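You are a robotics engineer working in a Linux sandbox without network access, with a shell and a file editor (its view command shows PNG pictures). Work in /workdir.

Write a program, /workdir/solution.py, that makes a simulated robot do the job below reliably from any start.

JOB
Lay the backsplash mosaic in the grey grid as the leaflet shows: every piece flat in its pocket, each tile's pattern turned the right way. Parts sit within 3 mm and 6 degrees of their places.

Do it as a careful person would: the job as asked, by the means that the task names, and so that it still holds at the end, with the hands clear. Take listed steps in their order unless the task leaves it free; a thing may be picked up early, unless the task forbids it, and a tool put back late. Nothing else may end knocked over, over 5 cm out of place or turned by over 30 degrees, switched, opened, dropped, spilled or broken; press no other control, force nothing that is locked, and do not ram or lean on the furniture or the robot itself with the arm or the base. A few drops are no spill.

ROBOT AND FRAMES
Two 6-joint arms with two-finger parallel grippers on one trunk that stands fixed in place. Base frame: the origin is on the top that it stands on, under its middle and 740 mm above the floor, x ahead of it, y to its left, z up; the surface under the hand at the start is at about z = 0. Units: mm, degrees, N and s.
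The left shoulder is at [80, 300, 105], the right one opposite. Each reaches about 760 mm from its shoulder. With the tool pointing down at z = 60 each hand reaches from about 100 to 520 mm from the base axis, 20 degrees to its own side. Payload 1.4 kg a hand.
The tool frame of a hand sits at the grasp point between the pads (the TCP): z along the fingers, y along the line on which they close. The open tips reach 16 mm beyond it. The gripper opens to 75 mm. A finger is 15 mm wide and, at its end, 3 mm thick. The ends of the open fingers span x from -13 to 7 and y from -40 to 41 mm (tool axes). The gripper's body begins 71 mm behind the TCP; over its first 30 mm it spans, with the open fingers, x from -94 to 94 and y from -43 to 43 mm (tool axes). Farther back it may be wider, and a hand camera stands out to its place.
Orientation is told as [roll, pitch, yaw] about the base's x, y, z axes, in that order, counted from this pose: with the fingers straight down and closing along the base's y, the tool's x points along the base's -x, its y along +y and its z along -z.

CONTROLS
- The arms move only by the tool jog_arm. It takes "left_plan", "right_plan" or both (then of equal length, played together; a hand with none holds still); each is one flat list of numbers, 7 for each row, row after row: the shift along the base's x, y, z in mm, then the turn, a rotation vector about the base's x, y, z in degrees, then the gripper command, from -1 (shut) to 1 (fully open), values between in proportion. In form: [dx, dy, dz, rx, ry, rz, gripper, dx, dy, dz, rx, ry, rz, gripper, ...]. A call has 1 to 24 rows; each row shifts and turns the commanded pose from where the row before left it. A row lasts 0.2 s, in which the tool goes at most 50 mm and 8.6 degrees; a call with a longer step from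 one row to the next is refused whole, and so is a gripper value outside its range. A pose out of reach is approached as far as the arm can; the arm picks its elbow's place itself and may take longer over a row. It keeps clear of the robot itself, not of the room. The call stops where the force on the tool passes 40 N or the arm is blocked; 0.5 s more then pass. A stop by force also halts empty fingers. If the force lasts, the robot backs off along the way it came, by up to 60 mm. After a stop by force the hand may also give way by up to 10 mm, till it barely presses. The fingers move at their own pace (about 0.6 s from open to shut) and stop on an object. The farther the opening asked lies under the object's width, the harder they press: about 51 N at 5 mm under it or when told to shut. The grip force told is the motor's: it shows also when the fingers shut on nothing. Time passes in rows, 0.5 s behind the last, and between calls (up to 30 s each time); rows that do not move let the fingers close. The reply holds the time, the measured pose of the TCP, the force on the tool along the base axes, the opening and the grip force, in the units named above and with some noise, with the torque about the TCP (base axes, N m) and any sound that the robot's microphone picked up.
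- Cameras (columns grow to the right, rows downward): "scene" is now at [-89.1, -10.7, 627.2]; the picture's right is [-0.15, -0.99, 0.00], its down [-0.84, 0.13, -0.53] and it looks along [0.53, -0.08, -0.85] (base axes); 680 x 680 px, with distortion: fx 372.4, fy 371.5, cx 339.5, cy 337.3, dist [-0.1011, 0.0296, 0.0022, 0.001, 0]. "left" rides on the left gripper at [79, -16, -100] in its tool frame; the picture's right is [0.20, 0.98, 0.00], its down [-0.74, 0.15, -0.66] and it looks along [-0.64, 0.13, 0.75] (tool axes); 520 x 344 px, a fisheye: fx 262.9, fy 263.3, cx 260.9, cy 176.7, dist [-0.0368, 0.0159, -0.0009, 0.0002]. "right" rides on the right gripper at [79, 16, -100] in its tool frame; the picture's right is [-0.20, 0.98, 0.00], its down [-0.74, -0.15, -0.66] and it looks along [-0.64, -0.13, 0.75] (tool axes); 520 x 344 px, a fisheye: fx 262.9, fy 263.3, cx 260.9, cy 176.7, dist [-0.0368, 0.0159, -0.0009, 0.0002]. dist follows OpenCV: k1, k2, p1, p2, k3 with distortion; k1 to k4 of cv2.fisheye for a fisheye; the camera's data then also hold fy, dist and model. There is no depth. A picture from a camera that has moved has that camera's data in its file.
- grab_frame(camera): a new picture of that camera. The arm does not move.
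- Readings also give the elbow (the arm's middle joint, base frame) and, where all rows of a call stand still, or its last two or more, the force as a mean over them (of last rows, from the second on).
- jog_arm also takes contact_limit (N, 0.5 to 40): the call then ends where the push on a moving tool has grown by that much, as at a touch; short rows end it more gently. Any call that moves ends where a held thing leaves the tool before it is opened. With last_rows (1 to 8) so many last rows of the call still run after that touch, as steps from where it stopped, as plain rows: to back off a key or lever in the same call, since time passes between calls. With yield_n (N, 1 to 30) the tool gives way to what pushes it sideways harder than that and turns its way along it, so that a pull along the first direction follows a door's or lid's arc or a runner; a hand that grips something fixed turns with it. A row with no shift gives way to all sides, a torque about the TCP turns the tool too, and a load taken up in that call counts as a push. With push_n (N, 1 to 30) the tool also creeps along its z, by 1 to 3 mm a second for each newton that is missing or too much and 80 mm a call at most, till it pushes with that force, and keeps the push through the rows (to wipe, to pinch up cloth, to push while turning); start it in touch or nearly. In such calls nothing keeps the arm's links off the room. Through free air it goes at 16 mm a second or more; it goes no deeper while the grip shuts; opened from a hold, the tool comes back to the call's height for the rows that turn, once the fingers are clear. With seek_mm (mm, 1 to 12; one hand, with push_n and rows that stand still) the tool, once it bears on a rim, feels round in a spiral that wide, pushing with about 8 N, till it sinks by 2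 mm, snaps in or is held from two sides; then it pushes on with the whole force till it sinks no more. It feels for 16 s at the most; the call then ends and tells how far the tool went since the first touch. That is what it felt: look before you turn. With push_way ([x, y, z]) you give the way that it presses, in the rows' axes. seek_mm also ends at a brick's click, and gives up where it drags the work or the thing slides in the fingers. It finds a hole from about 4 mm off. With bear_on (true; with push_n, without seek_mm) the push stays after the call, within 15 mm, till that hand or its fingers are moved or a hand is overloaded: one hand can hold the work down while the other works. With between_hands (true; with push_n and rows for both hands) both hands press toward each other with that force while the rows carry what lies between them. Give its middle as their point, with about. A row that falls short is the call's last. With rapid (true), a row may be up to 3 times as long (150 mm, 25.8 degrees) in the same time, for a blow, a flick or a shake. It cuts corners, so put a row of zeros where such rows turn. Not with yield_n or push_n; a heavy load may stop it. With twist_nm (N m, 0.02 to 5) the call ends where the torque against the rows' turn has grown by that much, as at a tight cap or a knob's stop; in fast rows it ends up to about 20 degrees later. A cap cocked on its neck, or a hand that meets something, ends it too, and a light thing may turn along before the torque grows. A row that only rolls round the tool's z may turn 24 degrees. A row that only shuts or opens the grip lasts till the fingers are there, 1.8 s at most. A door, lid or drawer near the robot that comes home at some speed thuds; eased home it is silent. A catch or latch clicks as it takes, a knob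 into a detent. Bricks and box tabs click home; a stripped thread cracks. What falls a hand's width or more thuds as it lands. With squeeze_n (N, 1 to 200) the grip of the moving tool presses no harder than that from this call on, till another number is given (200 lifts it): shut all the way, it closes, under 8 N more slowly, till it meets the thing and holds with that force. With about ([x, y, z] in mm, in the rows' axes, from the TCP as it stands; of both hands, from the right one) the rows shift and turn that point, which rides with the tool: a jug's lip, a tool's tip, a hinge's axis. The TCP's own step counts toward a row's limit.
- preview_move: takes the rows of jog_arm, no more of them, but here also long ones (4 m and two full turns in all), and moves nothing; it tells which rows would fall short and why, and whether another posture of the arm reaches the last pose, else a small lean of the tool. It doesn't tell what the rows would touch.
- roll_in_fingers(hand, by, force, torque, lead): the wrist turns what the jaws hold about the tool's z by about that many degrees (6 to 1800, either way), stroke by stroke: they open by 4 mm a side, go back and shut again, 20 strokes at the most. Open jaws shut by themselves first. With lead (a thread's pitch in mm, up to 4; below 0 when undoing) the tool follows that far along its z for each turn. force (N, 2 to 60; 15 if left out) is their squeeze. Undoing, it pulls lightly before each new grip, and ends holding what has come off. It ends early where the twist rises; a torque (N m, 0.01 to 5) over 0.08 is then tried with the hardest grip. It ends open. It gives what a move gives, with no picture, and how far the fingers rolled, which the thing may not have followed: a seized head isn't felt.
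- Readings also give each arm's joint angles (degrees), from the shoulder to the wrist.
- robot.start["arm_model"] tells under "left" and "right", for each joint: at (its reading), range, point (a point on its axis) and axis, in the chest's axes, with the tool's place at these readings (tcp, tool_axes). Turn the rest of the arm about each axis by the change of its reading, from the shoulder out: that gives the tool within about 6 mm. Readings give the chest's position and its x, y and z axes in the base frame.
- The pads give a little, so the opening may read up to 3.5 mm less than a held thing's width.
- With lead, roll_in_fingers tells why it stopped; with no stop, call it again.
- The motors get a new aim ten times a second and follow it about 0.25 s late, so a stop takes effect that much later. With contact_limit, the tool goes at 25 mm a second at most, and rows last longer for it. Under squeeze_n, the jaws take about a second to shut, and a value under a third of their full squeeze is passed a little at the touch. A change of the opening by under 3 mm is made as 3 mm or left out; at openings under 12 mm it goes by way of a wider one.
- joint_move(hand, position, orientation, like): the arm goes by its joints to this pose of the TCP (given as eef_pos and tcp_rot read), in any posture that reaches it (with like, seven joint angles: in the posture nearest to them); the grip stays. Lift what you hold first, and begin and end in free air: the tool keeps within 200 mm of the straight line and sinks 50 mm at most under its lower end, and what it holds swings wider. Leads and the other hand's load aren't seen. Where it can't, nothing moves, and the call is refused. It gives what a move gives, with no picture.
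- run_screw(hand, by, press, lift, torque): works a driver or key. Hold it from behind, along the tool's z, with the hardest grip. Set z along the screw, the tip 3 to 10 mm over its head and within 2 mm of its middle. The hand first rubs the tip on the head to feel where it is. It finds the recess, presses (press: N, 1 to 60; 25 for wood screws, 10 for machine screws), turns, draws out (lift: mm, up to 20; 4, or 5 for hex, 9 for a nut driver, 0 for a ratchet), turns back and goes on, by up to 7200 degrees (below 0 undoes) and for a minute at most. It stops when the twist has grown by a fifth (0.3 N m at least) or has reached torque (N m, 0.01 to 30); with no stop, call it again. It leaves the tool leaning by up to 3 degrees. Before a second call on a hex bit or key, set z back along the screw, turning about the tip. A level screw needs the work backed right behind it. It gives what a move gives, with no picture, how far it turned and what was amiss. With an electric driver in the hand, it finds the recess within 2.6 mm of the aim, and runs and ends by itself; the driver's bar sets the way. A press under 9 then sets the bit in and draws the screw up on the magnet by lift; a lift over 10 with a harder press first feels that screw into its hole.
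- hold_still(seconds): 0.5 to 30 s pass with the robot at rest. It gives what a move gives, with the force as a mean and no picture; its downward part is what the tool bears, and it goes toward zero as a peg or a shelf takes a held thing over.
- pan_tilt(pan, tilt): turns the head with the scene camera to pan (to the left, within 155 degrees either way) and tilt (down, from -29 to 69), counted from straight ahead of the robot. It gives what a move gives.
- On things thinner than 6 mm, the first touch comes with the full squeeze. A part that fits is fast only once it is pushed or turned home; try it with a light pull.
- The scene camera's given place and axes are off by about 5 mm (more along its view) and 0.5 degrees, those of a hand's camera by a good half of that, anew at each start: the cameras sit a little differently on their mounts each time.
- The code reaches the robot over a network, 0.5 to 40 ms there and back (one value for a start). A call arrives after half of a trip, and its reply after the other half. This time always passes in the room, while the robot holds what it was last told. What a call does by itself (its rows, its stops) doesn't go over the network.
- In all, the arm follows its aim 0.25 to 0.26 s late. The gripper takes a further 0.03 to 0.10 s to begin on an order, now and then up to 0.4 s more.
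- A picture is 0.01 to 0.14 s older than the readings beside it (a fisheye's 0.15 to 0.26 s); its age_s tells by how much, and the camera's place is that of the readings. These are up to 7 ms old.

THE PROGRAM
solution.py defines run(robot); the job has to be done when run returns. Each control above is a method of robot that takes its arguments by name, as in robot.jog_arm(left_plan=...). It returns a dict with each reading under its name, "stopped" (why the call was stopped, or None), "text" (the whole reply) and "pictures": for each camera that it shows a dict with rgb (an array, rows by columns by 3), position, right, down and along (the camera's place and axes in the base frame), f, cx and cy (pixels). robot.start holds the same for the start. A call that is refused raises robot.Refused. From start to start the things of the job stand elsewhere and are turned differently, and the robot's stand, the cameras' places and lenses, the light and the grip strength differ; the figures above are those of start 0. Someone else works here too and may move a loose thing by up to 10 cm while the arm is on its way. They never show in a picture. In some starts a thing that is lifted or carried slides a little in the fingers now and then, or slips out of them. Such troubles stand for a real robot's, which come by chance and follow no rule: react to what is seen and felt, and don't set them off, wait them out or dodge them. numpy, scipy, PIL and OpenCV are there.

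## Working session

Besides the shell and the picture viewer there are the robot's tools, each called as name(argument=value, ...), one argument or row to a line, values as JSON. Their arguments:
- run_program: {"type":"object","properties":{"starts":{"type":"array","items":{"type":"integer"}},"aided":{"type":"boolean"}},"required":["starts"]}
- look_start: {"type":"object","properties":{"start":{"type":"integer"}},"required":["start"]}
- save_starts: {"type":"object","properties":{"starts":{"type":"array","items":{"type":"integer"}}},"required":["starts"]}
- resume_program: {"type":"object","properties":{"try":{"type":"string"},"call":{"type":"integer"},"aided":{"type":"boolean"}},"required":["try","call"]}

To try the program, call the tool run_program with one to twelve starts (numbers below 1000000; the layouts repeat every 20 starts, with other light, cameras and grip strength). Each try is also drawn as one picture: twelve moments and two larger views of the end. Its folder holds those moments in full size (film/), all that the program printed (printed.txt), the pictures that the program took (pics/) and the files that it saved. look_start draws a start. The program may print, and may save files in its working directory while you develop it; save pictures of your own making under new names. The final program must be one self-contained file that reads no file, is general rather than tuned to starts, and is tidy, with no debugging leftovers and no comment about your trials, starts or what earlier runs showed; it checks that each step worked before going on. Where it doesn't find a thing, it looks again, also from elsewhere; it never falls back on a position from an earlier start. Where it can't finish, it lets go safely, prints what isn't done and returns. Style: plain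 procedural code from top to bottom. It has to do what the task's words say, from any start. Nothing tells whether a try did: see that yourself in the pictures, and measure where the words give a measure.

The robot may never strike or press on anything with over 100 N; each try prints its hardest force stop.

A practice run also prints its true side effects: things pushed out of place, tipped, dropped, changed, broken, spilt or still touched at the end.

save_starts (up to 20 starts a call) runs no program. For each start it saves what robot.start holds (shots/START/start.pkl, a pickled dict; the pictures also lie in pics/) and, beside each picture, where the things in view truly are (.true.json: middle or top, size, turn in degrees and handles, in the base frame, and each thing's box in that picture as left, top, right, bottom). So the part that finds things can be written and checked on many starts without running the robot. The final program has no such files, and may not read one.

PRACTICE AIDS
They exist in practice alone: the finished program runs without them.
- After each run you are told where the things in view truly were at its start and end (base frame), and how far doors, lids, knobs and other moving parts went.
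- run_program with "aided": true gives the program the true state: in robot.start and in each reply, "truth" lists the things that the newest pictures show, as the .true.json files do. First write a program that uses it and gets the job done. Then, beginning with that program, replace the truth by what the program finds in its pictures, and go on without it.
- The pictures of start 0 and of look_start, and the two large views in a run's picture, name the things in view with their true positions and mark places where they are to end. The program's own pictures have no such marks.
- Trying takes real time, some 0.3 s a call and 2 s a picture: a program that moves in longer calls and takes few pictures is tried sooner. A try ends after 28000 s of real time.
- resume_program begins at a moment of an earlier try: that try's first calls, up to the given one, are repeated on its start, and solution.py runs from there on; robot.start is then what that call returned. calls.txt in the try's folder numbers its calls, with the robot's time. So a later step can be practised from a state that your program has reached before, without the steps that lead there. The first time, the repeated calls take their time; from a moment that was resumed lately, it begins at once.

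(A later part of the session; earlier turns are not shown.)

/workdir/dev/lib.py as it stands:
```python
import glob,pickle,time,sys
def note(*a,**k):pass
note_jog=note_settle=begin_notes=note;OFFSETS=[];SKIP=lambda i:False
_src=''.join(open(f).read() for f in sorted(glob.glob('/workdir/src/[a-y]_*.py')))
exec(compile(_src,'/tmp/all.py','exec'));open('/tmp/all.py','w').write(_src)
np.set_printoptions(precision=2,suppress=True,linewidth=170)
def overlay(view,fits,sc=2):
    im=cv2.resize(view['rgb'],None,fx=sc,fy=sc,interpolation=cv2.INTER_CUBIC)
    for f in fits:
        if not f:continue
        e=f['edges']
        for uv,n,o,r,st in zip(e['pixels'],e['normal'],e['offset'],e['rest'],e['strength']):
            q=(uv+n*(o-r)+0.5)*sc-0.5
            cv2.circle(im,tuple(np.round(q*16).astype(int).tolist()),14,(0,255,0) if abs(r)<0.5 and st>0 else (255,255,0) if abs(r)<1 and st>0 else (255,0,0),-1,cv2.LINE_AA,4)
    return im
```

```bash
cd /workdir && grep -v "settle\|  #[0-9]" runs/009_start23/log.txt | cut -c1-210 | sed -n 1,260p
```

```text
grid [ 279.28 -111.51   16.  ] 0.1259317103899506 leaflet 0.7528089887640449 [177.63 -26.11 -15.97]
  survey blue 0.94 [ 174. -302.] -90
  survey blue 0.93 [175.  78.] -90
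  survey yellow 0.93 [259.  79.] 0
  survey blue 0.92 [175. 158.] 180
  survey red 0.91 [345. 159.] 0
  survey blue 0.91 [345.  79.] 90
  survey yellow 0.89 [ 344. -379.] 180
  survey green 0.89 [ 260. -301.] 90
  survey green 0.87 [ 344. -301.] -90
  survey corner 0.87 [405. 109.] -75
  survey yellow 0.87 [259. 159.] -90
  survey yellow 0.86 [ 174. -380.] 180
  survey red 0.85 [ 260. -383.] 90
  survey corner 0.84 [ 422. -231.] -30
  survey corner 0.84 [411.  79.] -75
  survey corner 0.83 [ 460. -372.] -75
  survey short 0.71 [ 277. -450.] 0
  survey long 0.69 [278. 282.] 0
  survey short 0.68 [279. 231.] 0
calibrated left [0] 6 [-1.16  5.24  3.93 -0.25  0.03  0.08]
calibrated right [0] 6 [-2.23  0.18  2.06 -0.05 -0.01 -0.01]
blue piece at (52, 78) ('left', 0, 180, 0, 2.2) [345.  79.] t 132.1 # 16
   locate blue 0.93 0.98 [-0.99  0.22  0.36 -0.54  0.52 -2.19] 29.4 (np.float64(0.96), np.float64(29.2))
   close 0.96 [-0.11  0.44  0.37  0.05  0.32  0.06] [343.58  79.06  29.58] 0.4
   hand 1 0.88 [-0.28  0.19 -0.24 -0.02 -0.67  0.26] gap 47.0
   hand 1 0.95 [-0.44  0.31  0.15  0.03 -0.2   0.04] gap 47.0
   hand 1 0.98 [-0.26  0.25 -0.12  0.03  0.13 -0.03] gap 47.0
   servo True True [-0.55 -0.48] [0.7  0.63] [4.05 3.95 4.23 4.13] 5
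   SEAT True 0.93 [-0.64 -0.47  1.39 -0.36  0.59  0.21] flat 0.89 [ 0.13 -0.31  0.36] 0.33
yellow piece at (52, 26) ('right', 0, 270, 0, 1.9) [ 344. -379.] t 186.1 # 22
   locate yellow 0.94 0.92 [ 1.4  -2.    0.39 -0.7   0.34 -0.2 ] 29.4 (np.float64(0.94), np.float64(29.1))
   close 0.88 [-0.74 -0.99  0.09  0.16  0.28 -0.27] [ 344.56 -382.27   29.18] 0.3
   hand 1 0.96 [-0.3  -0.2  -0.11  0.02  0.41  0.05] gap 47.0
   hand 1 0.96 [-0.31 -0.19 -0.08 -0.26  0.53  0.06] gap 47.0
   hand 1 0.97 [-0.25 -0.2  -0.17 -0.22  0.54  0.09] gap 47.0
   servo True True [-0.8   0.35] [0.85 0.4 ] [5.63 5.77 5.46 5.6 ] 5
   hand 1 0.92 [-0.3  -0.15 -0.18 -0.25  0.35  0.06] gap 47.0
   servo True True [-0.44  0.31] [0.48 0.34] [5.19 5.18 5.24 5.23] 5
   SEAT True 0.94 [ 0.49  0.    0.12 -0.22  0.38  0.33] flat 0.94 [0.48 0.08 0.24] 0.42
yellow piece at (52, -26) ('right', -7, 0, 0, 2.7) [259.  79.] t 223.6 # 29
   locate yellow 0.95 1.0 [ 0.25  0.02 -0.1   0.58  0.25 -0.78] 28.9 (np.float64(1.0), np.float64(28.8))
   close 0.97 [ 0.07  0.15 -0.09  0.21  0.02  0.43] [259.06  78.76  28.72] 0.3
   hand 1 0.94 [ 0.37 -0.02 -0.83 -0.16 -1.5   0.49] gap 47.0
   hand 1 0.97 [ 0.35 -0.02 -0.81 -0.05 -1.19  0.42] gap 47.0
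   hand 1 0.96 [ 0.35  0.02 -0.8   0.01 -0.89  0.32] gap 47.0
   servo True True [ 0.77 -0.02] [0.9  0.14] [5.4  5.06 5.   4.66] 5
   hand 1 0.93 [ 0.33 -0.01 -0.78 -0.11 -1.08  0.33] gap 47.0
   servo True True [0.25 0.52] [0.25 0.52] [5.42 5.63 5.62 5.83] 5
   SEAT True 0.96 [-0.39  0.14 -0.39  0.07 -0.47 -0.18] flat 0.96 [-0.41 -0.15 -0.03] 0.3
   preview ('right', 0, 0, 0, 3.0) right hand would fall short: row 12, 13 (row 12: the arm would meet the robot's body; short by 5.0 mm and 6.0 degrees; no clear posture reaches the last pose from here; it doe
blue piece at (52, -78) ('right', 0, 180, 0, 2.8) [175.  78.] t 268.6 # 36
   locate blue 0.94 1.0 [-1.23 -0.69  1.6  -1.45 -0.22 -2.63] 30.6 (np.float64(0.98), np.float64(29.5))
   close 0.98 [ 0.09 -0.16 -0.1  -0.47 -0.19 -0.1 ] [173.62  77.75  29.43] 0.7
   hand 1 0.96 [-0.05  0.2   0.08  0.4  -0.51  0.03] gap 47.0
   hand 1 0.96 [ 0.27  0.32 -0.2   0.4  -1.31 -0.05] gap 47.0
   hand 1 0.89 [ 0.33  0.36 -0.17  0.46 -0.72 -0.14] gap 47.0
   servo True True [-0.5  -0.46] [0.69 0.64] [4.75 4.56 5.23 5.04] 5
   SEAT False 0.83 [1.12 1.71 2.95 2.63 0.04 0.36] flat 0.78 [0.32 0.01 0.27] 0.31
   rubbed [-1.17  1.2  -0.35  0.18 -0.15  0.2 ] [-1.0, -1.0, 5.9]
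   SEAT True 0.83 [0.95 1.06 1.15 1.4  0.37 0.61] flat 0.75 [0.63 0.32 0.44] 0.59
green piece at (0, 78) ('right', 0, 0, 0, 1.4) [ 344. -301.] t 312.9 # 43
   locate green 0.91 0.99 [ 1.04  0.9   1.78  0.28 -0.57  3.38] 30.8 (np.float64(1.0), np.float64(29.9))
   close 0.99 [ 0.23  0.81  0.02  0.34 -0.15 -0.26] [ 345.09 -300.2    29.91] 0.4
   hand 1 0.93 [-0.31  0.07  0.31 -0.29 -0.01 -0.34] gap 46.8
   hand 1 0.96 [-0.4   0.07  0.43 -0.4  -0.03 -0.46] gap 46.8
   hand 1 0.9 [-0.17  0.16  0.13 -0.4   0.23 -0.41] gap 46.8
   servo True True [-0.19  0.46] [0.2  0.47] [6.31 6.53 6.09 6.31] 5
   SEAT True 0.79 [-1.07  0.3   1.74  1.02  0.92  0.93] flat 0.8 [-0.06  0.15  0.55] 0.27
red piece at (0, 26) ('left', 7, 0, 0, 8.5) [345. 159.] t 357.7 # 49
   locate red 0.95 0.95 [-1.01  0.45 -0.16  0.22  0.04 -2.  ] 28.8 (np.float64(0.95), np.float64(28.9))
   close 0.85 [-0.22  0.05  0.75  0.07  0.23 -0.  ] [343.43 159.05  29.65] 0.3
   hand 1 0.86 [ 0.13 -0.07 -0.74  0.14 -1.17  0.2 ] gap 47.0
   hand 1 0.85 [ 0.2  -0.14 -0.96  0.03 -0.86 -0.  ] gap 47.0
   hand 1 0.99 [ 0.29 -0.12 -0.95  0.04 -1.26  0.17] gap 47.0
   servo True True [ 0.59 -0.24] [0.67 0.32] [6.6  6.53 7.05 6.97] 7.0
   SEAT True 0.85 [ 0.1   0.58  0.62 -0.63 -0.63  0.18] flat 0.85 [-0.15  0.4  -0.03] 0.29
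red piece at (0, -26) ('right', 0, 0, 0, 4.2) [ 260. -383.] t 416.3 # 55
   locate red 0.92 0.96 [ 1.05  2.15 -0.82  0.16  1.07  3.13] 28.2 (np.float64(0.96), np.float64(28.5))
   close 0.98 [-0.32  0.   -0.1  -0.13  0.32 -0.04] [ 260.55 -381.39   28.39] 0.5
   hand 1 0.97 [ 0.19 -0.28 -0.03  0.34 -0.94  0.15] gap 47.0
   hand 1 0.95 [ 0.12 -0.28  0.09  0.28 -1.07  0.19] gap 47.0
   hand 1 0.95 [ 0.16 -0.27 -0.    0.29 -1.    0.18] gap 47.0
   servo True True [ 0.66 -0.13] [0.73 0.2 ] [5.13 5.18 5.23 5.28] 5
   hand 1 0.97 [ 0.1  -0.28  0.07  0.24 -1.17  0.14] gap 47.0
   servo True True [ 0.2  -0.78] [0.23 0.8 ] [5.15 5.16 5.24 5.25] 5.0
   hand 1 0.96 [ 0.15 -0.21 -0.19  0.   -1.7   0.01] gap 47.0
   servo True True [-0.53  0.39] [0.6  0.46] [5.31 5.52 5.65 5.85] 5.0
   SEAT False 0.95 [ 0.82 -0.71 -0.88  2.13 -0.89  0.36] flat 0.94 [ 0.3  -0.57 -0.42] 0.53
   rubbed [-0.46  1.71  0.21  0.31  0.08  0.03] [1.2, 0.8, 4.1]
   SEAT True 0.88 [-1.18  0.11  2.55 -0.67  1.63 -0.46] flat 0.83 [ 0.23  0.1  -0.34] 0.27
green piece at (0, -78) ('right', 0, 270, 0, 3.2) [ 260. -301.] t 473.9 # 64
   locate green 0.93 0.99 [-0.23 -0.21  0.79 -0.57  1.32 -0.77] 29.8 (np.float64(0.99), np.float64(29.1))
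   close 0.99 [-0.31  0.1   0.23 -0.2   0.38 -0.11] [ 259.64 -301.68   29.29] 0.6
   hand 1 0.88 [0.05 0.09 0.31 0.22 0.34 0.16] gap 46.8
   hand 1 0.87 [ 0.06  0.06  0.34  0.27 -0.21  0.01] gap 46.8
   hand 1 0.93 [ 0.14  0.08  0.3  -0.06 -1.16 -0.09] gap 46.8
   servo True True [-0.12  0.22] [0.2  0.29] [4.22 3.41 4.46 3.65] 5
   SEAT True 0.9 [ 0.33 -0.41  0.27 -0.07 -0.34 -0.22] flat 0.88 [ 0.36 -0.28 -0.13] 0.3
blue piece at (-52, 78) ('left', 0, 90, 0, 1.7) [175. 158.] t 514.9 # 70
   locate blue 0.95 0.99 [-0.38  0.92  1.44 -0.08  0.05  2.37] 30.4 (np.float64(0.99), np.float64(29.7))
   close 0.93 [-0.26  0.1   0.84 -0.09 -0.    0.32] [174.17 158.76  30.56] 0.1
   hand 1 0.95 [ 0.1  -0.19  0.58  0.1   0.01 -0.06] gap 46.8
   hand 1 0.95 [ 0.36 -0.26  0.23 -0.03  0.23 -0.19] gap 46.8
   hand 1 0.9 [ 0.35 -0.27  0.29 -0.01  0.19 -0.18] gap 46.8
   servo True True [ 0.5  -0.28] [0.6  0.39] [5.48 5.4  5.74 5.67] 5
   SEAT True 0.92 [-0.23 -0.18  0.97 -0.59  0.46 -0.38] flat 0.87 [ 0.32 -0.23 -0.03] 0.24
yellow piece at (-52, 26) ('left', 0, 90, 0, 3.4) [259. 159.] t 559.2 # 76
   locate yellow 0.94 0.97 [-0.28  0.44  0.65  0.03  0.74  1.28] 29.7 (np.float64(0.92), np.float64(29.0))
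   close 0.97 [ 0.38 -0.49 -0.2   0.15  0.41 -0.01] [259.08 158.5   28.82] 0.5
   hand 1 0.99 [ 0.87 -0.01 -0.31 -0.06 -1.46 -0.02] gap 47.0
   hand 1 0.94 [ 0.76  0.   -0.15  0.04 -1.45  0.  ] gap 47.0
   hand 1 0.97 [ 0.98  0.11 -0.59 -0.04 -0.96  0.06] gap 47.0
   servo True True [-0.02  0.97] [0.04 0.99] [4.83 4.67 4.81 4.65] 5.1
   hand 1 0.99 [ 1.01  0.07 -0.63 -0.05 -0.93  0.07] gap 47.0
   servo True True [-0.95  0.28] [0.97 0.3 ] [5.02 5.04 4.75 4.77] 5.5
   hand 1 0.95 [ 0.98  0.06 -0.59 -0.19 -0.74  0.1 ] gap 47.0
   servo True True [0.21 0.  ] [0.24 0.03] [4.91 4.63 4.85 4.58] 5.5
   SEAT True 0.95 [ 0.08 -0.67 -0.01  0.12  0.08  0.11] flat 0.95 [ 0.08 -0.64  0.06] 0.47
yellow piece at (-52, -26) ('right', 0, 90, 0, 3.9) [ 174. -380.] t 603.7 # 84
   locate yellow 0.91 0.95 [ 2.28 -0.45  0.35  0.33 -0.36  2.22] 29.4 (np.float64(0.97), np.float64(29.1))
   close 0.96 [-0.4  -0.4  -0.05 -0.18 -0.17  0.13] [ 175.74 -380.83   29.  ] 0.2
   hand 1 0.92 [-0.01  0.03  0.03  0.07 -0.51 -0.18] gap 47.0
   hand 1 0.86 [ 0.01  0.16 -0.17 -0.09 -0.22 -0.06] gap 47.0
   hand 1 1.0 [ 0.06  0.11 -0.01 -0.2  -4.4   0.01] gap 47.0
   servo False True [1.98 5.54] [2.22 5.87] [ 6.8  10.72  6.82 10.74] 6.1
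   hand 1 0.95 [ 0.3  -0.15  0.18 -0.8  -5.9   0.6 ] gap 47.0
   servo True True [ 1.12 -0.41] [1.46 0.75] [5.08 6.24 4.52 5.67] 6.4
   hand 1 0.86 [ 0.42 -0.05 -0.04 -0.64 -6.16  0.59] gap 47.0
   servo True True [-0.17  0.12] [0.2  0.15] [5.58 5.92 5.87 6.21] 6.2
   SEAT False 0.91 [-1.25 -2.14  4.04 -3.17 -1.44 -1.06] flat 0.93 [ 0.15 -0.19  0.18] 0.19
   rubbed [-2.27 -1.82  0.66 -0.77  0.28 -0.34] [-1.6, 1.1, 6.5]
   SEAT False 0.87 [-1.09 -1.99  4.41 -3.28 -1.65 -1.03] flat 0.96 [0.52 0.18 0.28] 0.46
   rubbed [-1.15  0.17  0.2  -0.19  0.05  0.02] [0.5, 1.2, 3.6]
   SEAT True 0.75 [-0.03 -0.61  1.47 -1.47 -0.85 -0.59] flat 0.95 [0.55 0.04 0.22] 0.46
   preview ('right', 0, 90, 0, 4.2) right hand would fall short: row 12, 13 (row 12: the arm would meet the robot's body; short by 4.0 mm and 3.0 degrees; no clear posture reaches the last pose from here; it do
   preview ('right', 0, 0, 0, 4.8) right hand would fall short: row 12, 13 (row 12: the arm would meet the robot's body; short by 7.0 mm and 14.0 degrees; no clear posture reaches the last pose from here; it do
   preview ('right', 7, 90, 0, 5.1) right hand would fall short: row 13 (row 13: the arm would meet the robot's body; short by 30.0 mm and 0.0 degrees; no clear posture reaches the last pose from here; it does 
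   preview ('right', -7, 90, 0, 5.7) right hand would fall short: row 11, 12, 13 (row 11: the arm would meet the robot's body; short by 12.0 mm and 8.0 degrees; no clear posture reaches the last pose from here;
   preview ('right', 7, 0, 0, 5.8) right hand would fall short: row 12, 13 (row 12: the arm would meet the robot's body; short by 6.0 mm and 13.0 degrees; no clear posture reaches the last pose from here; it do
   preview ('right', -7, 0, 0, 6.1) right hand would fall short: row 12, 13 (row 12: the arm would meet the robot's body; short by 8.0 mm and 13.0 degrees; no clear posture reaches the last pose from here; it d
   preview ('right', 14, 90, 0, 8.1) right hand would fall short: row 13 (row 13: the arm would meet the robot's body; short by 10.0 mm and 0.0 degrees; no clear posture reaches the last pose from here; it does
   preview ('right', 14, 0, 0, 8.8) right hand would fall short: row 12, 13 (row 12: the arm would meet the robot's body; short by 5.0 mm and 12.0 degrees; no clear posture reaches the last pose from here; it d
   preview ('right', -14, 90, 0, 9.4) right hand would fall short: row 10, 11, 12, 13 (row 10: the arm would meet the robot's body; short by 13.0 mm and 8.0 degrees; no clear posture reaches the last pose from 
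   preview ('right', -14, 0, 0, 9.6) right hand would fall short: row 12, 13 (row 12: the arm would meet the robot's body; short by 8.0 mm and 10.0 degrees; no clear posture reaches the last pose from here; it 
blue piece at (-52, -78) ('right', 22, 90, 0, 14.3) [ 174. -302.] t 681.1 # 94
   locate blue 0.95 1.0 [ 0.68 -0.51  0.32  0.04 -0.15 -2.03] 29.3 (np.float64(1.0), np.float64(29.1))
   close 1.0 [-0.02  0.05  0.14 -0.01  0.01 -0.12] [ 174.6  -302.31   29.27] 0.0
   hand 1 0.97 [ 0.48  0.07  0.03 -0.08  0.34  0.01] gap 47.1
   hand 1 0.97 [ 0.45  0.03  0.13 -0.02  0.03 -0.09] gap 47.1
   hand 1 0.88 [ 0.41  0.03  0.19  0.03 -0.09 -0.05] gap 47.1
   servo True True [-0.16 -0.28] [0.27 0.38] [6.83 6.8  6.86 6.82] 7.1
   SEAT False 0.75 [-0.77 -0.13  1.9  -2.78 -0.51 -1.62] flat 0.89 [-0.14 -0.25 -0.26] 0.26
   rubbed [-0.53 -0.16  0.   -0.44  0.04 -0.12] [-2.0, 1.4, 4.2]
   SEAT False 0.8 [-1.   -0.88  1.26 -3.35 -1.33 -1.55] flat 0.77 [-0.53 -0.99 -0.39] 0.83
   rubbed [ 0.11 -0.38  0.07 -0.25  0.03 -0.18] [-0.6, -1.1, 0.5]
   SEAT False 0.67 [-1.12 -0.91  1.4  -3.3  -1.26 -1.16] flat 0.63 [-0.59 -1.04  0.1 ] 0.77
   rubbed [ 0.54  0.44  0.12 -0.14 -0.16 -0.09] [0.0, 0.5, 4.0]
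   SEAT False 0.79 [-1.16 -0.9   1.4  -3.54 -1.65 -1.46] flat 0.78 [-0.6  -1.03 -0.2 ] 0.79
   FAILED
NO PLAN blue piece at (-52, -78)
  survey blue 0.67 [ 225. -189.] 0
NO PLAN blue piece at (-52, -78)
  survey blue 0.57 [ 225. -189.] 0
NO PLAN blue piece at (-52, -78)
  survey long 0.78 [ 280. -504.] 0
  survey blue 0.58 [ 195. -196.] 120
blue piece at (-52, -78) ('right', 0, 0, 0, 3.9) [ 195. -196.] t 880.5 # 119
   locate blue 0.79 0.89 [  31.11    4.1    -0.75   -0.61   -1.48 -120.06] 28.3 (np.float64(0.81), np.float64(26.1))
   FAILED
NO PLAN blue piece at (-52, -78)
short piece at (0, 114) ('left', 0, 0, 0, 2.0) [279. 231.] t 901.2 # 120
   locate short 0.65 1.0 [-1.85  3.27  1.06 -0.11 -0.06  0.11] 35.1 (np.float64(1.0), np.float64(34.1))
   close 1.0 [-0.13  0.37 -0.02 -0.01  0.02  0.13] [277.63 234.35  34.04] 0.0
   hand 1 1.0 [ 0.13  0.2  -0.1  -0.03  0.14 -0.15] gap 15.1
   hand 1 1.0 [ 0.16  0.2  -0.09 -0.03  0.2  -0.17] gap 15.1
   hand 1 1.0 [ 0.07  0.13 -0.07 -0.03  0.15 -0.04] gap 15.1
   servo True True [0.73 0.01] [0.74 0.07] [3.85 3.85 3.97 3.96] 5
   hand 10 0 [ 0.  0. -0.  0.  0. -0.] gap 15.1
   FAILED
short piece at (0, 114) ('left', 0, 0, 0, 2.0) [276. 234.] t 943.5 # 126
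   locate short 0.65 1.0 [-1.65 -0.05  0.32 -0.03  0.1  -0.  ] 35.1 (np.float64(1.0), np.float64(34.0))
   close 0.99 [ 1.03 -0.43  0.26 -0.   -0.18  0.04] [276.72 233.54  34.31] 0.2
   hand 1 1.0 [ 0.06  0.28 -0.19 -0.04  0.29  0.06] gap 15.1
   hand 1 1.0 [ 0.07  0.28 -0.19 -0.03  0.33  0.06] gap 15.1
   hand 10 0 [-0.  0.  0. -0.  0. -0.] gap 15.1
   FAILED
short piece at (0, 114) ('left', 0, 0, 0, 2.0) [277. 232.] t 974.6 # 131
   locate short 0.66 1.0 [-1.52 -0.27  0.16  0.11  0.26 -0.01] 35.6 (np.float64(1.0), np.float64(34.1))
   close 1.0 [ 0.63 -0.94  0.1  -0.03 -0.09 -0.09] [277.14 231.08  34.16] 0.1
   hand 1 1.0 [-0.09  0.34 -0.28 -0.05  0.16  0.22] gap 15.1
   hand 3 1.0 [ 0.25  0.78  2.31 -0.09 -0.69  0.46] gap 15.1
   hand 3 0.83 [-0.16  0.53  2.99 -0.08 -2.28  0.4 ] gap 15.1
   servo True True [1.98 0.49] [2.07 0.68] [-1.9  -1.81  4.69  4.79] 5
   hand 10 0 [-0. -0. -0.  0. -0.  0.] gap 15.1
   FAILED
short piece at (0, 114) ('left', 0, 0, 0, 2.0) [277. 230.] t 1009.6 # 137
   locate short 0.68 1.0 [-1.2  -0.34  0.74 -0.05  0.36  0.59] 36.1 (np.float64(1.0), np.float64(34.1))
   close 0.99 [ 0.07 -0.56 -0.02 -0.02 -0.    0.03] [277.54 229.29  34.07] 0.0
   hand 1 1.0 [-0.03  0.31 -0.25 -0.06 -0.04  0.04] gap 15.1
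   hand 1 1.0 [-0.04  0.29 -0.24 -0.05 -0.04  0.05] gap 15.1
   hand 1 1.0 [-0.    0.05 -0.04 -0.02 -0.19 -0.11] gap 15.1
   servo True True [ 0.35 -1.19] [0.4  1.64] [4.8  4.76 5.34 5.29] 5
   hand 3 1.0 [ 0.14  0.74  2.42 -0.11 -2.13  0.55] gap 15.1
   servo True True [0.87 1.24] [1.03 2.21] [-0.04 -0.02  5.66  5.67] 5
   hand 10 0 [0. 0. 0. 0. 0. 0.] gap 15.1
   FAILED
short piece at (0, 114) ('left', 0, 0, 0, 2.0) [278. 227.] t 1051.5 # 144
   locate short 0.69 1.0 [-1.22  0.65  1.02  0.07  0.05 -0.27] 35.5 (np.float64(1.0), np.float64(34.1))
   close 0.99 [ 0.07 -0.21 -0.01 -0.   -0.    0.03] [277.68 227.93  34.06] 0.0
   hand 1 1.0 [ 0.06  0.28 -0.2  -0.02 -0.09 -0.16] gap 15.1
   hand 1 1.0 [ 0.08  0.28 -0.19 -0.02 -0.03 -0.15] gap 15.1
   hand 3 1.0 [ 0.85  0.73  2.49 -0.08 -2.56  0.39] gap 15.1
   servo True True [0.5  0.37] [0.63 0.93] [-1.27 -1.26  5.35  5.35] 5
   SEAT True 1.0 [ 0.04 -0.16 -0.1  -0.26  0.51 -0.1 ] flat 1.0 [-0.73 -0.18 -0.17] 0.54
short piece at (0, -114) ('right', 0, 0, 0, 1.9) [ 277. -450.] t 1090.5 # 150
   locate short 0.79 0.97 [ 3.17 -5.95  0.14  0.03 -0.    0.17] 34.1 (np.float64(0.97), np.float64(34.0))
   close 0.92 [-0.15 -0.25 -0.03 -0.01  0.01 -0.43] [ 280.02 -456.68   33.98] 0.0
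   hand 1 0.99 [-0.51  0.38 -0.43  0.23  0.84  0.17] gap 15.1
   hand 1 1.0 [ 0.04 -0.07 -0.05  0.02 -0.04  0.08] gap 15.1
   hand 1 0.9 [-0.01  0.18  0.04  0.02 -0.37  0.4 ] gap 15.1
   servo True True [-0.11  0.75] [0.2  1.53] [3.45 3.45 4.29 4.28] 5
   hand 2 0.91 [-2.4   0.32 -0.61  0.14  2.12  0.41] gap 15.1
   servo True True [2.42 0.28] [2.5  0.36] [9.4  9.39 2.63 2.62] 5
   hand 1 0.87 [ 0.03  0.02  0.02 -0.    0.11 -0.02] gap 15.1
   servo True True [0.22 0.21] [0.26 0.52] [4.4  4.43 4.45 4.47] 5
   SEAT True 0.98 [-0.26 -0.35 -0.11  0.05  0.67 -0.28] flat 0.97 [-1.23 -0.32 -0.15] 0.9
long piece at (88, 0) ('right', 0, 0, 0, 2.2) [ 280. -504.] t 1135.3 # 158
   locate long 0.79 0.97 [ 1.7  -1.79 -0.82 -0.02  0.12  0.38] 33.2 (np.float64(0.97), np.float64(33.9))
   close 0.89 [ 0.5   0.43  0.11 -0.01 -0.13 -0.31] [ 281.68 -505.69   34.05] 0.1
   hand 3 0.87 [-3.33 -1.4   5.53  0.14 -1.29 -0.85] gap 15.2
   hand 1 0.82 [ 0.1  -0.02 -0.24  0.12  0.03  0.14] gap 15.2
   hand 10 0.74 [ 8.37 -0.   -0.37  0.05 -1.47  0.04] gap 15.2
   servo True True [-7.2  -0.08] [7.26 0.36] [1.32 1.35 6.86 6.88] 5
   hand 1 0.82 [-0.08  0.03 -0.05  0.01  0.08  0.08] gap 15.2
   servo True True [0.16 0.74] [0.17 0.96] [4.07 4.07 3.85 3.84] 5
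   SEAT False 1.0 [-1.4   0.9   0.39  3.61 -0.26 -0.16] flat 0.89 [-1.34  0.08 -0.79] 1.25
   FAILED
long piece at (88, 0) ('right', 0, 0, 0, 2.4) [ 366. -110.] t 1170.6 # 165
   locate long 0.41 0.88 [ -0.1    3.    -0.02  -0.43  -5.66 179.51] 31.4 (np.float64(1.0), np.float64(31.0))
   FAILED
long piece at (88, 0) ('left', -30, 0, 180, 24.4) [278. 282.] t 1186.2 # 166
   locate long 0.77 0.97 [ 2.56  2.75 -2.08 -0.04  0.22  0.05] 31.9 (np.float64(0.97), np.float64(33.6))
   close 0.94 [ 0.66  0.72 -1.08 -0.17 -0.66 -0.05] [278.22 284.64  32.55] 0.6
   hand 1 0.85 [ 0.15 -0.53  0.34 -0.16 -2.19  0.1 ] gap 15.0
   hand 1 0.95 [-0.5  -0.27 -0.21  0.09 -0.8   0.01] gap 15.0
   hand 1 0.95 [-1.54 -0.25 -0.64  0.06  0.49  0.04] gap 15.0
   servo False True [1.48 0.83] [1.52 1.25] [20.39 20.42 17.82 17.85] 9.9
   hand 1 0.85 [-2.71 -0.14 -1.16 -0.24  2.08  0.2 ] gap 15.0
   servo False True [2.42 1.09] [2.45 1.4 ] [19.32 19.47 17.61 17.77] 9.9
   hand 4 0.85 [ 8.35  2.08 -4.47  0.73  3.87 -0.51] gap 15.1
   servo False True [-8.47  3.22] [8.49 3.35] [14.59 14.27 13.06 12.74] 9.7
   hand 1 0.89 [-0.67  0.64 -0.24  0.67  0.22  0.31] gap 15.0
   servo False True [0.35 3.41] [0.44 4.38] [12.32 12.38 14.51 14.57] 5
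   hand 1 0.91 [-1.26  0.7  -0.47  0.59  0.77  0.34] gap 15.0
   servo False True [1.55 3.36] [1.62 4.14] [12.79 13.04 14.43 14.68] 5
   hand 1 0.88 [-1.88  0.72 -0.7   0.7   0.82  0.51] gap 15.0
   servo False True [1.53 1.15] [1.65 2.4 ] [14.57 14.67 17.   17.09] 5
   hand 1 0.89 [-2.15  0.7  -0.81  0.57  1.31  0.48] gap 15.0
   servo False True [1.43 0.49] [1.51 1.49] [12.74 12.84 14.7  14.8 ] 5
```

```bash
cd /workdir && grep -v "settle\|  #[0-9]\|preview" runs/009_start23/log.txt | cut -c1-150 | awk '/^corner piece/{f=1} f' | head -110; cat dev/show.py; cat runs/009_start23/printed.txt | head -60 | cut -c1-250
```

```text
corner piece at (88, 114) ('left', -7, 90, -90, 2.7) [411.  79.] t 1660.8 # 224
   locate corner 0.86 0.92 [ 1.42 -0.17 -1.31 -0.09 -0.14 -9.58] 29.7 (np.float64(0.92), np.float64(31.0))
   close 0.83 [-1.25 -1.82 -0.42 -0.04  0.01 -0.16] [410.11  77.03  30.54] 0.0
   hand 1 0.86 [-0.91 -0.   -0.2  -0.02 -0.22 -0.  ] gap 15.1
   hand 1 0.91 [-1.16 -0.02 -0.25  0.03 -0.28 -0.01] gap 15.1
   hand 3 0.85 [  0.1    0.    -0.24  -0.01 -12.49   0.  ] gap 15.1
   servo True True [-0.41  2.45] [0.44 2.68] [3.1  6.51 3.03 6.43] 5
   hand 4 0.86 [-1.59  0.    0.34 -0.01 11.95  0.  ] gap 15.0
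   servo True True [-0.15 -1.86] [0.15 2.03] [6.17 2.9  6.17 2.91] 5
   hand 1 0.86 [-0.03  0.   -0.01 -0.02 -0.    0.01] gap 15.0
   servo True True [0.22 0.08] [0.26 0.12] [5.47 5.44 5.53 5.51] 5
   SEAT True 0.85 [-0.21 -0.92 -0.24  0.09  0.11 -0.19] flat 0.8 [-0.42 -0.96 -0.2 ] 0.45
corner piece at (88, -114) ('right', -22, 90, -90, 12.7) [ 460. -372.] t 1711.4 # 232
   locate corner 0.84 0.98 [ 4.02 -1.2  -2.85 -0.43 -0.26  0.88] 16.1 (np.float64(0.9), np.float64(19.0))
   close 0.86 [-1.59 -0.06 -0.5  -0.04  0.    0.11] [ 459.91 -372.96   18.46] 0.0
   hand 1 0.9 [-0.08  0.15  0.18 -0.09 -0.09  0.09] gap 14.7
   hand 2 0.88 [-2.03 -0.04 -0.17  0.08 -1.14 -0.01] gap 14.7
   hand 10 0 [-0.  0. -0. -0. -0. -0.] gap 14.7
   FAILED
corner piece at (88, -114) ('right', 0, 90, -90, 1.3) [ 422. -231.] t 1749.0 # 237
   locate corner 0.86 0.93 [ -1.12   0.11  -2.56  -0.03  -0.4  -11.76] 28.4 (np.float64(0.98), np.float64(30.9))
   FAILED
corner piece at (88, -114) ('right', -7, 0, 0, 2.1) [ 420. -232.] t 1754.6 # 238
   locate corner 0.9 1.0 [ 0.19 -1.71 -2.31  0.01 -0.19 -1.67] 28.6 (np.float64(1.0), np.float64(30.9))
   close 0.82 [-0.39  0.93 -0.28  0.01 -0.03 -0.28] [ 419.03 -231.3    30.66] 0.0
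   hand 3 0.94 [  1.19   0.15   0.54  -0.2  -14.2    0.05] gap 14.8
   hand 1 0.83 [ 0.01  0.01  0.02 -0.02 -0.01  0.  ] gap 14.8
   hand 4 0.82 [-1.22 -0.    0.04  0.   11.96 -0.  ] gap 14.8
   servo True True [-2.73 -0.08] [2.91 0.09] [7.13 7.12 3.82 3.8 ] 5
   hand 1 0.9 [ 0.03  0.    0.01 -0.    0.01  0.  ] gap 14.8
   servo True True [ 0.61 -0.98] [0.64 1.01] [5.   4.94 5.   4.94] 5
   SEAT True 0.85 [-0.8  -0.23 -0.34 -0.07  0.19  0.04] flat 0.85 [-1.09 -0.16  0.05] 0.5
corner piece at (-88, 114) ('left', 0, 90, 180, 2.3) [405. 109.] t 1794.3 # 245
   locate corner 0.89 0.96 [ 0.86  2.64 -0.42 -0.33 -0.09  1.16] 30.6 (np.float64(0.96), np.float64(31.0))
   close 0.96 [ 0.41 -0.99 -0.07  0.11 -0.   -1.1 ] [405.77 110.95  30.92] 0.1
   hand 1 0.89 [ 0.36  0.08  0.02 -0.02  0.05 -0.01] gap 15.0
   hand 1 0.9 [ 0.28 -0.05  0.12  0.13  0.02 -0.06] gap 15.0
   hand 10 0.61 [ 0.41 -0.    0.09  0.    0.08 -0.  ] gap 14.8
   servo True True [-0.25 -0.81] [0.27 0.83] [4.72 4.71 4.7  4.7 ] 5
   SEAT False 0.65 [ 3.84  0.29  0.38  0.09 -1.48  0.  ] flat 0.75 [ 3.75  0.89 -0.2 ] 1.72
   FAILED
corner piece at (-88, 114) ('right', -22, 90, -90, 11.7) [ 460. -372.] t 1846.2 # 251
   locate corner 0.84 0.96 [ 0.86  1.13 -4.43  0.08 -0.31  0.65] 17.1 (np.float64(0.89), np.float64(19.0))
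   close 0.86 [-3.22  0.56 -1.08 -0.02  0.06 -0.06] [ 455.53 -370.42   17.88] 0.1
   hand 1 0.89 [-1.08  0.03 -0.22 -0.04 -0.29  0.02] gap 14.8
   hand 10 0.87 [ 8.91  0.05  0.8  -0.06 12.66  0.04] gap 14.8
   hand 5 0.86 [-10.77  -0.    -0.3   -0.    -1.73   0.  ] gap 14.8
   servo False True [-2.06 10.3 ] [ 2.12 10.36] [14.82 15.29 14.7  15.17] 5
   hand 1 0.9 [-0.01  0.   -0.    0.01 -0.   -0.01] gap 14.8
   servo False True [-2.07  7.7 ] [2.1  7.73] [14.99 15.4  14.76 15.18] 6.9
   hand 1 0.86 [-0.02 -0.   -0.01  0.03 -0.   -0.02] gap 14.8
   servo False True [-2.01  8.17] [2.06 8.22] [14.58 15.09 14.34 14.85] 6.9
   hand 1 0.86 [ 0.   -0.01 -0.    0.    0.   -0.  ] gap 14.8
   servo False True [-2.47  8.65] [2.51 8.69] [14.62 15.25 14.4  15.03] 6.9
   hand 1 0.9 [-0.02 -0.   -0.    0.01 -0.   -0.  ] gap 14.8
   servo False True [-2.64  8.12] [2.7  8.19] [15.01 15.54 14.71 15.25] 6.9
   hand 1 0.98 [ 0.01  0.01  0.   -0.02  0.    0.  ] gap 14.8
   servo False True [-2.56  8.59] [2.6  8.63] [14.79 15.36 14.47 15.04] 6.9
   hand 1 1.0 [-0.    0.   -0.   -0.01  0.    0.  ] gap 14.8
   servo False True [-2.71  8.47] [2.75 8.51] [14.9  15.42 14.58 15.1 ] 6.9
   FAILED
corner piece at (-88, 114) ('right', -22, 90, -90, 11.7) [ 455. -368.] t 1905.8 # 262
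   locate corner 0.85 0.98 [ 3.69  0.39 -3.44 -0.34 -0.71  1.21] 15.6 (np.float64(0.89), np.float64(19.0))
   close 0.86 [-0.23 -0.47 -0.08  0.01 -0.01  0.37] [ 454.59 -368.9    18.88] 0.0
   hand 10 0.6 [10.19 -0.01  0.93  0.01 14.   -0.01] gap 14.7
   hand 10 0.78 [-13.47   0.08  -0.17  -0.14   3.68   0.08] gap 14.7
   hand 10 0 [ 0.  0.  0.  0. -0.  0.] gap 14.8
   FAILED
corner piece at (-88, 114) ('right', -22, 90, -90, 11.7) [ 454. -369.] t 1942.3 # 267
   locate corner 0.82 0.99 [ 1.13  2.49 -2.63  1.15 -6.36  0.81] 17.9 None
   close 0.83 [ 0.81 -1.43  0.32 -0.07 -0.02  0.57] [ 456.2  -367.73   18.24] 6.1
   hand 2 0.87 [ 0.69  0.15  0.59 -0.15 -0.04  0.1 ] gap 14.7
   hand 10 0.8 [ 8.91  0.03  0.54 -0.1  12.39  0.06] gap 14.7
   hand 10 0.75 [-9.4   0.02 -1.63 -0.02 11.34 -0.01] gap 14.7
   servo False True [-3.18  9.53] [3.27 9.72] [21.68 18.86 21.4  18.59] 5
   hand 8 0.8 [ 5.18 -0.05 -0.33  0.11 -1.62 -0.03] gap 14.7
   servo False True [-2.49  6.01] [2.49 6.02] [11.64 12.59 11.31 12.26] 6.6
   hand 10 0.75 [-4.1   0.   -0.43  0.02 -2.65 -0.01] gap 14.7
   servo False True [-2.61 10.16] [ 2.64 10.22] [14.8  15.95 14.5  15.65] 5
   hand 10 0.46 [ 5.36 -0.   -0.26 -0.01 -1.64  0.  ] gap 14.7
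   FAILED
corner piece at (-88, 114) ('right', -22, 90, -90, 11.8) [ 455. -367.] t 1985.0 # 275
   locate corner 0.78 0.86 [ 4.28  2.49  1.06 -1.24  5.23  3.41] 20.2 (np.float64(0.83), np.float64(19.0))
   close 0.88 [ 1.71 -0.68  0.62 -0.04 -0.07  0.3 ] [ 462.11 -364.52   19.66] 0.1
   hand 10 0.62 [10.45 -0.04  0.71  0.01 14.38 -0.01] gap 14.7
   hand 10 0.73 [-13.05   0.02  -0.2   -0.05   4.08   0.04] gap 14.7
   hand 10 0.46 [11.35  0.16  0.84 -0.1   0.78  0.11] gap 14.7
   FAILED
corner piece at (-88, 114) ('right', -30, 90, -90, 20.7) [ 462. -364.] t 2018.7 # 280
   locate corner 0.75 0.85 [-0.17  0.59  0.24  0.5  -0.13  8.95] 21.3 (np.float64(0.81), np.float64(19.0))
   close 0.59 [ 1.3  -2.65  0.13  0.05  0.04 -0.27] [ 466.03 -365.09   19.17] 0.1
   STOP stopped in row 6 (right hand): the held thing left the tool; the commanded pose is now the measured one [70.59 -7.53  6.71 14.41 40.58 91.27] 
   FAILED
   FALLEN [ 458.78 -279.99   61.08] 0.0
   locate corner 0.49 0.59 [-22.41 -51.16  -3.37  -4.74   7.86  38.22] 31.6 None
   locate corner 0.45 0 [-81.    55.5    0.     0.     0.    32.17] 35.0 None
   locate corner 0.42 0 [ 42.    73.5    0.     0.     0.   -12.83] 35.0 None
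NO PLAN corner piece at (-88, -114)
  survey corner 0.66 [105. 339.] -75
  survey corner 0.63 [ 453. -346.] -60
NO PLAN corner piece at (-88, -114)
  survey corner 0.6 [ 105. -330.] -30
  survey corner 0.56 [ 282. -605.] -15
corner piece at (-88, -114) ('right', 0, 270, -270, 2.9) [ 282. -605.] t 2043.1 # 285
   locate corner 0.69 0.17 [  3.37 -36.33   0.57  -0.01  -0.04 -45.26] 19.6 (np.float64(0.17), np.float64(19.0))
   locate corner 0.62 0.24 [ 27.22 -46.18   0.76  -2.57   8.14  -0.12] 19.8 None
   locate corner 0.51 0.63 [-88.53 -28.44   7.27  -0.19  -0.14 -20.17] 26.3 None
   FAILED
NO PLAN corner piece at (-88, -114)
  survey corner 0.56 [105. 339.] -75
import sys;sys.path.insert(0,'dev')
from lib import *
def load(run):return pickle.load(open(f'{run}/notes.pkl','rb'))
def picfile(run,n):
    return sorted(f for f in glob.glob(f'{run}/pics/*.png') if not f.split('/')[-1].startswith('000'))[n-1]
def getview(run,rec):
    v=dict(rec['view']);v['rgb']=cv2.imread(picfile(run,v['number']))[...,::-1].copy();v['image']=v['rgb'].astype(np.float32);v['clear']=np.ones(v['rgb'].shape[:2],np.uint8);return v
if __name__=='__main__':
    run=sys.argv[1];N=load(run);sc=float(sys.argv[2]);ims=[]
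    for a in sys.argv[3:]:
        n=int(a.rstrip('r'));R=[r for r in N if r['view'].get('number')==n]
        rgb=cv2.imread(picfile(run,n))[...,::-1].copy()
        im=overlay(dict(rgb=rgb),[] if a.endswith('r') else [r['fit'] for r in R],sc)
        if rgb.shape[0]==344:im=im[:int(250*sc)]
        cv2.putText(im,a,(5,20),0,0.7,(255,0,255),2);ims.append(im)
    c=1 if len(ims)==1 or sc>1.7 else 2 if sc>1 or len(ims)<5 else 3
    while len(ims)%c:ims.append(ims[0]*0)
    cv2.imwrite('pics/a.png',np.vstack([np.hstack(ims[i:i+c]) for i in range(0,len(ims),c)])[...,::-1])
real 3175 cpu 194 empty [11, 14, 18, 19]
```

```bash
cd /workdir && python3 dev/show.py runs/009_start23 1.5 122 123 124 125 125r 149r
```

```text
(no output)
```

View /workdir/pics/a.png

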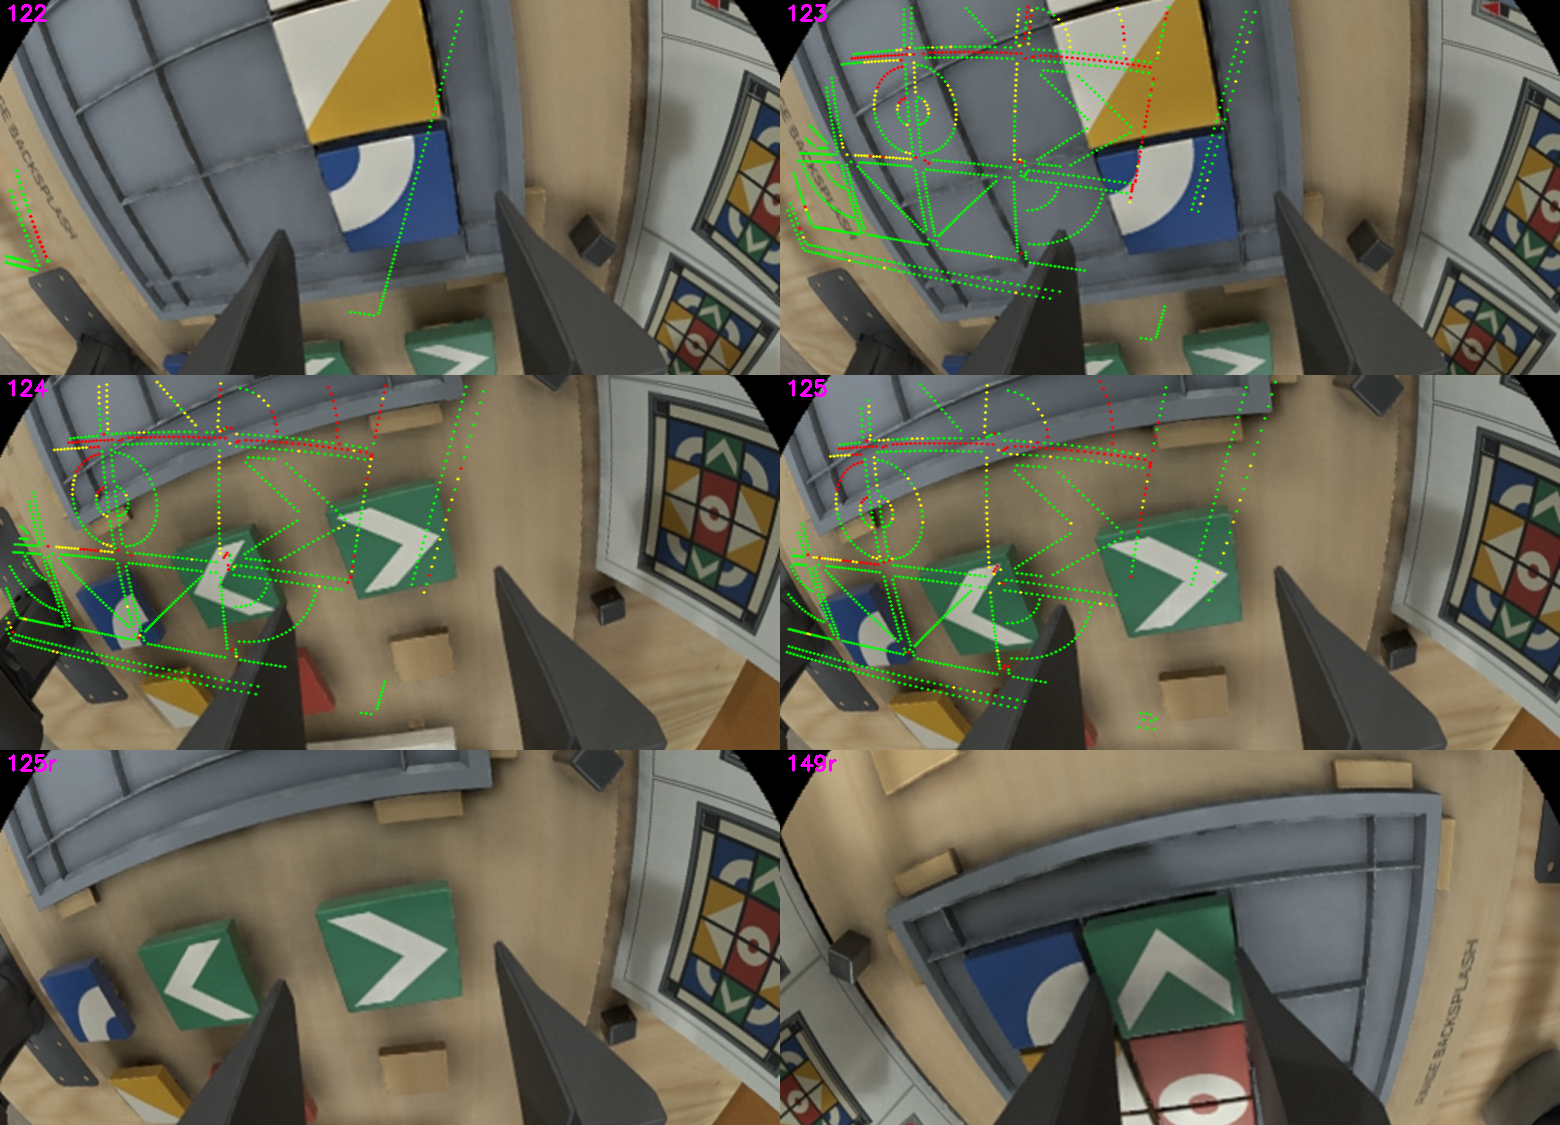

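```bash
cd /workdir && python3 - <<'E'
s=open('dev/show.py').read()
s=s.replace("""sorted(f for f in glob.glob(f'{run}/pics/*.png') if not f.split('/')[-1].startswith('000'))[n-1]""","""sorted((f for f in glob.glob(f'{run}/pics/*.png') if not f.split('/')[-1].startswith('000')),key=lambda f:int(f.split('/')[-1].split('_')[0]))[n-1]""")
open('dev/show.py','w').write(s)
E
ls runs/009_start23/pics | grep png | wc -l; grep -c "#" runs/009_start23/log.txt; python3 dev/show.py runs/009_start23 1.5 122 123 124 125 125r 149r
```

```text
291
384
```

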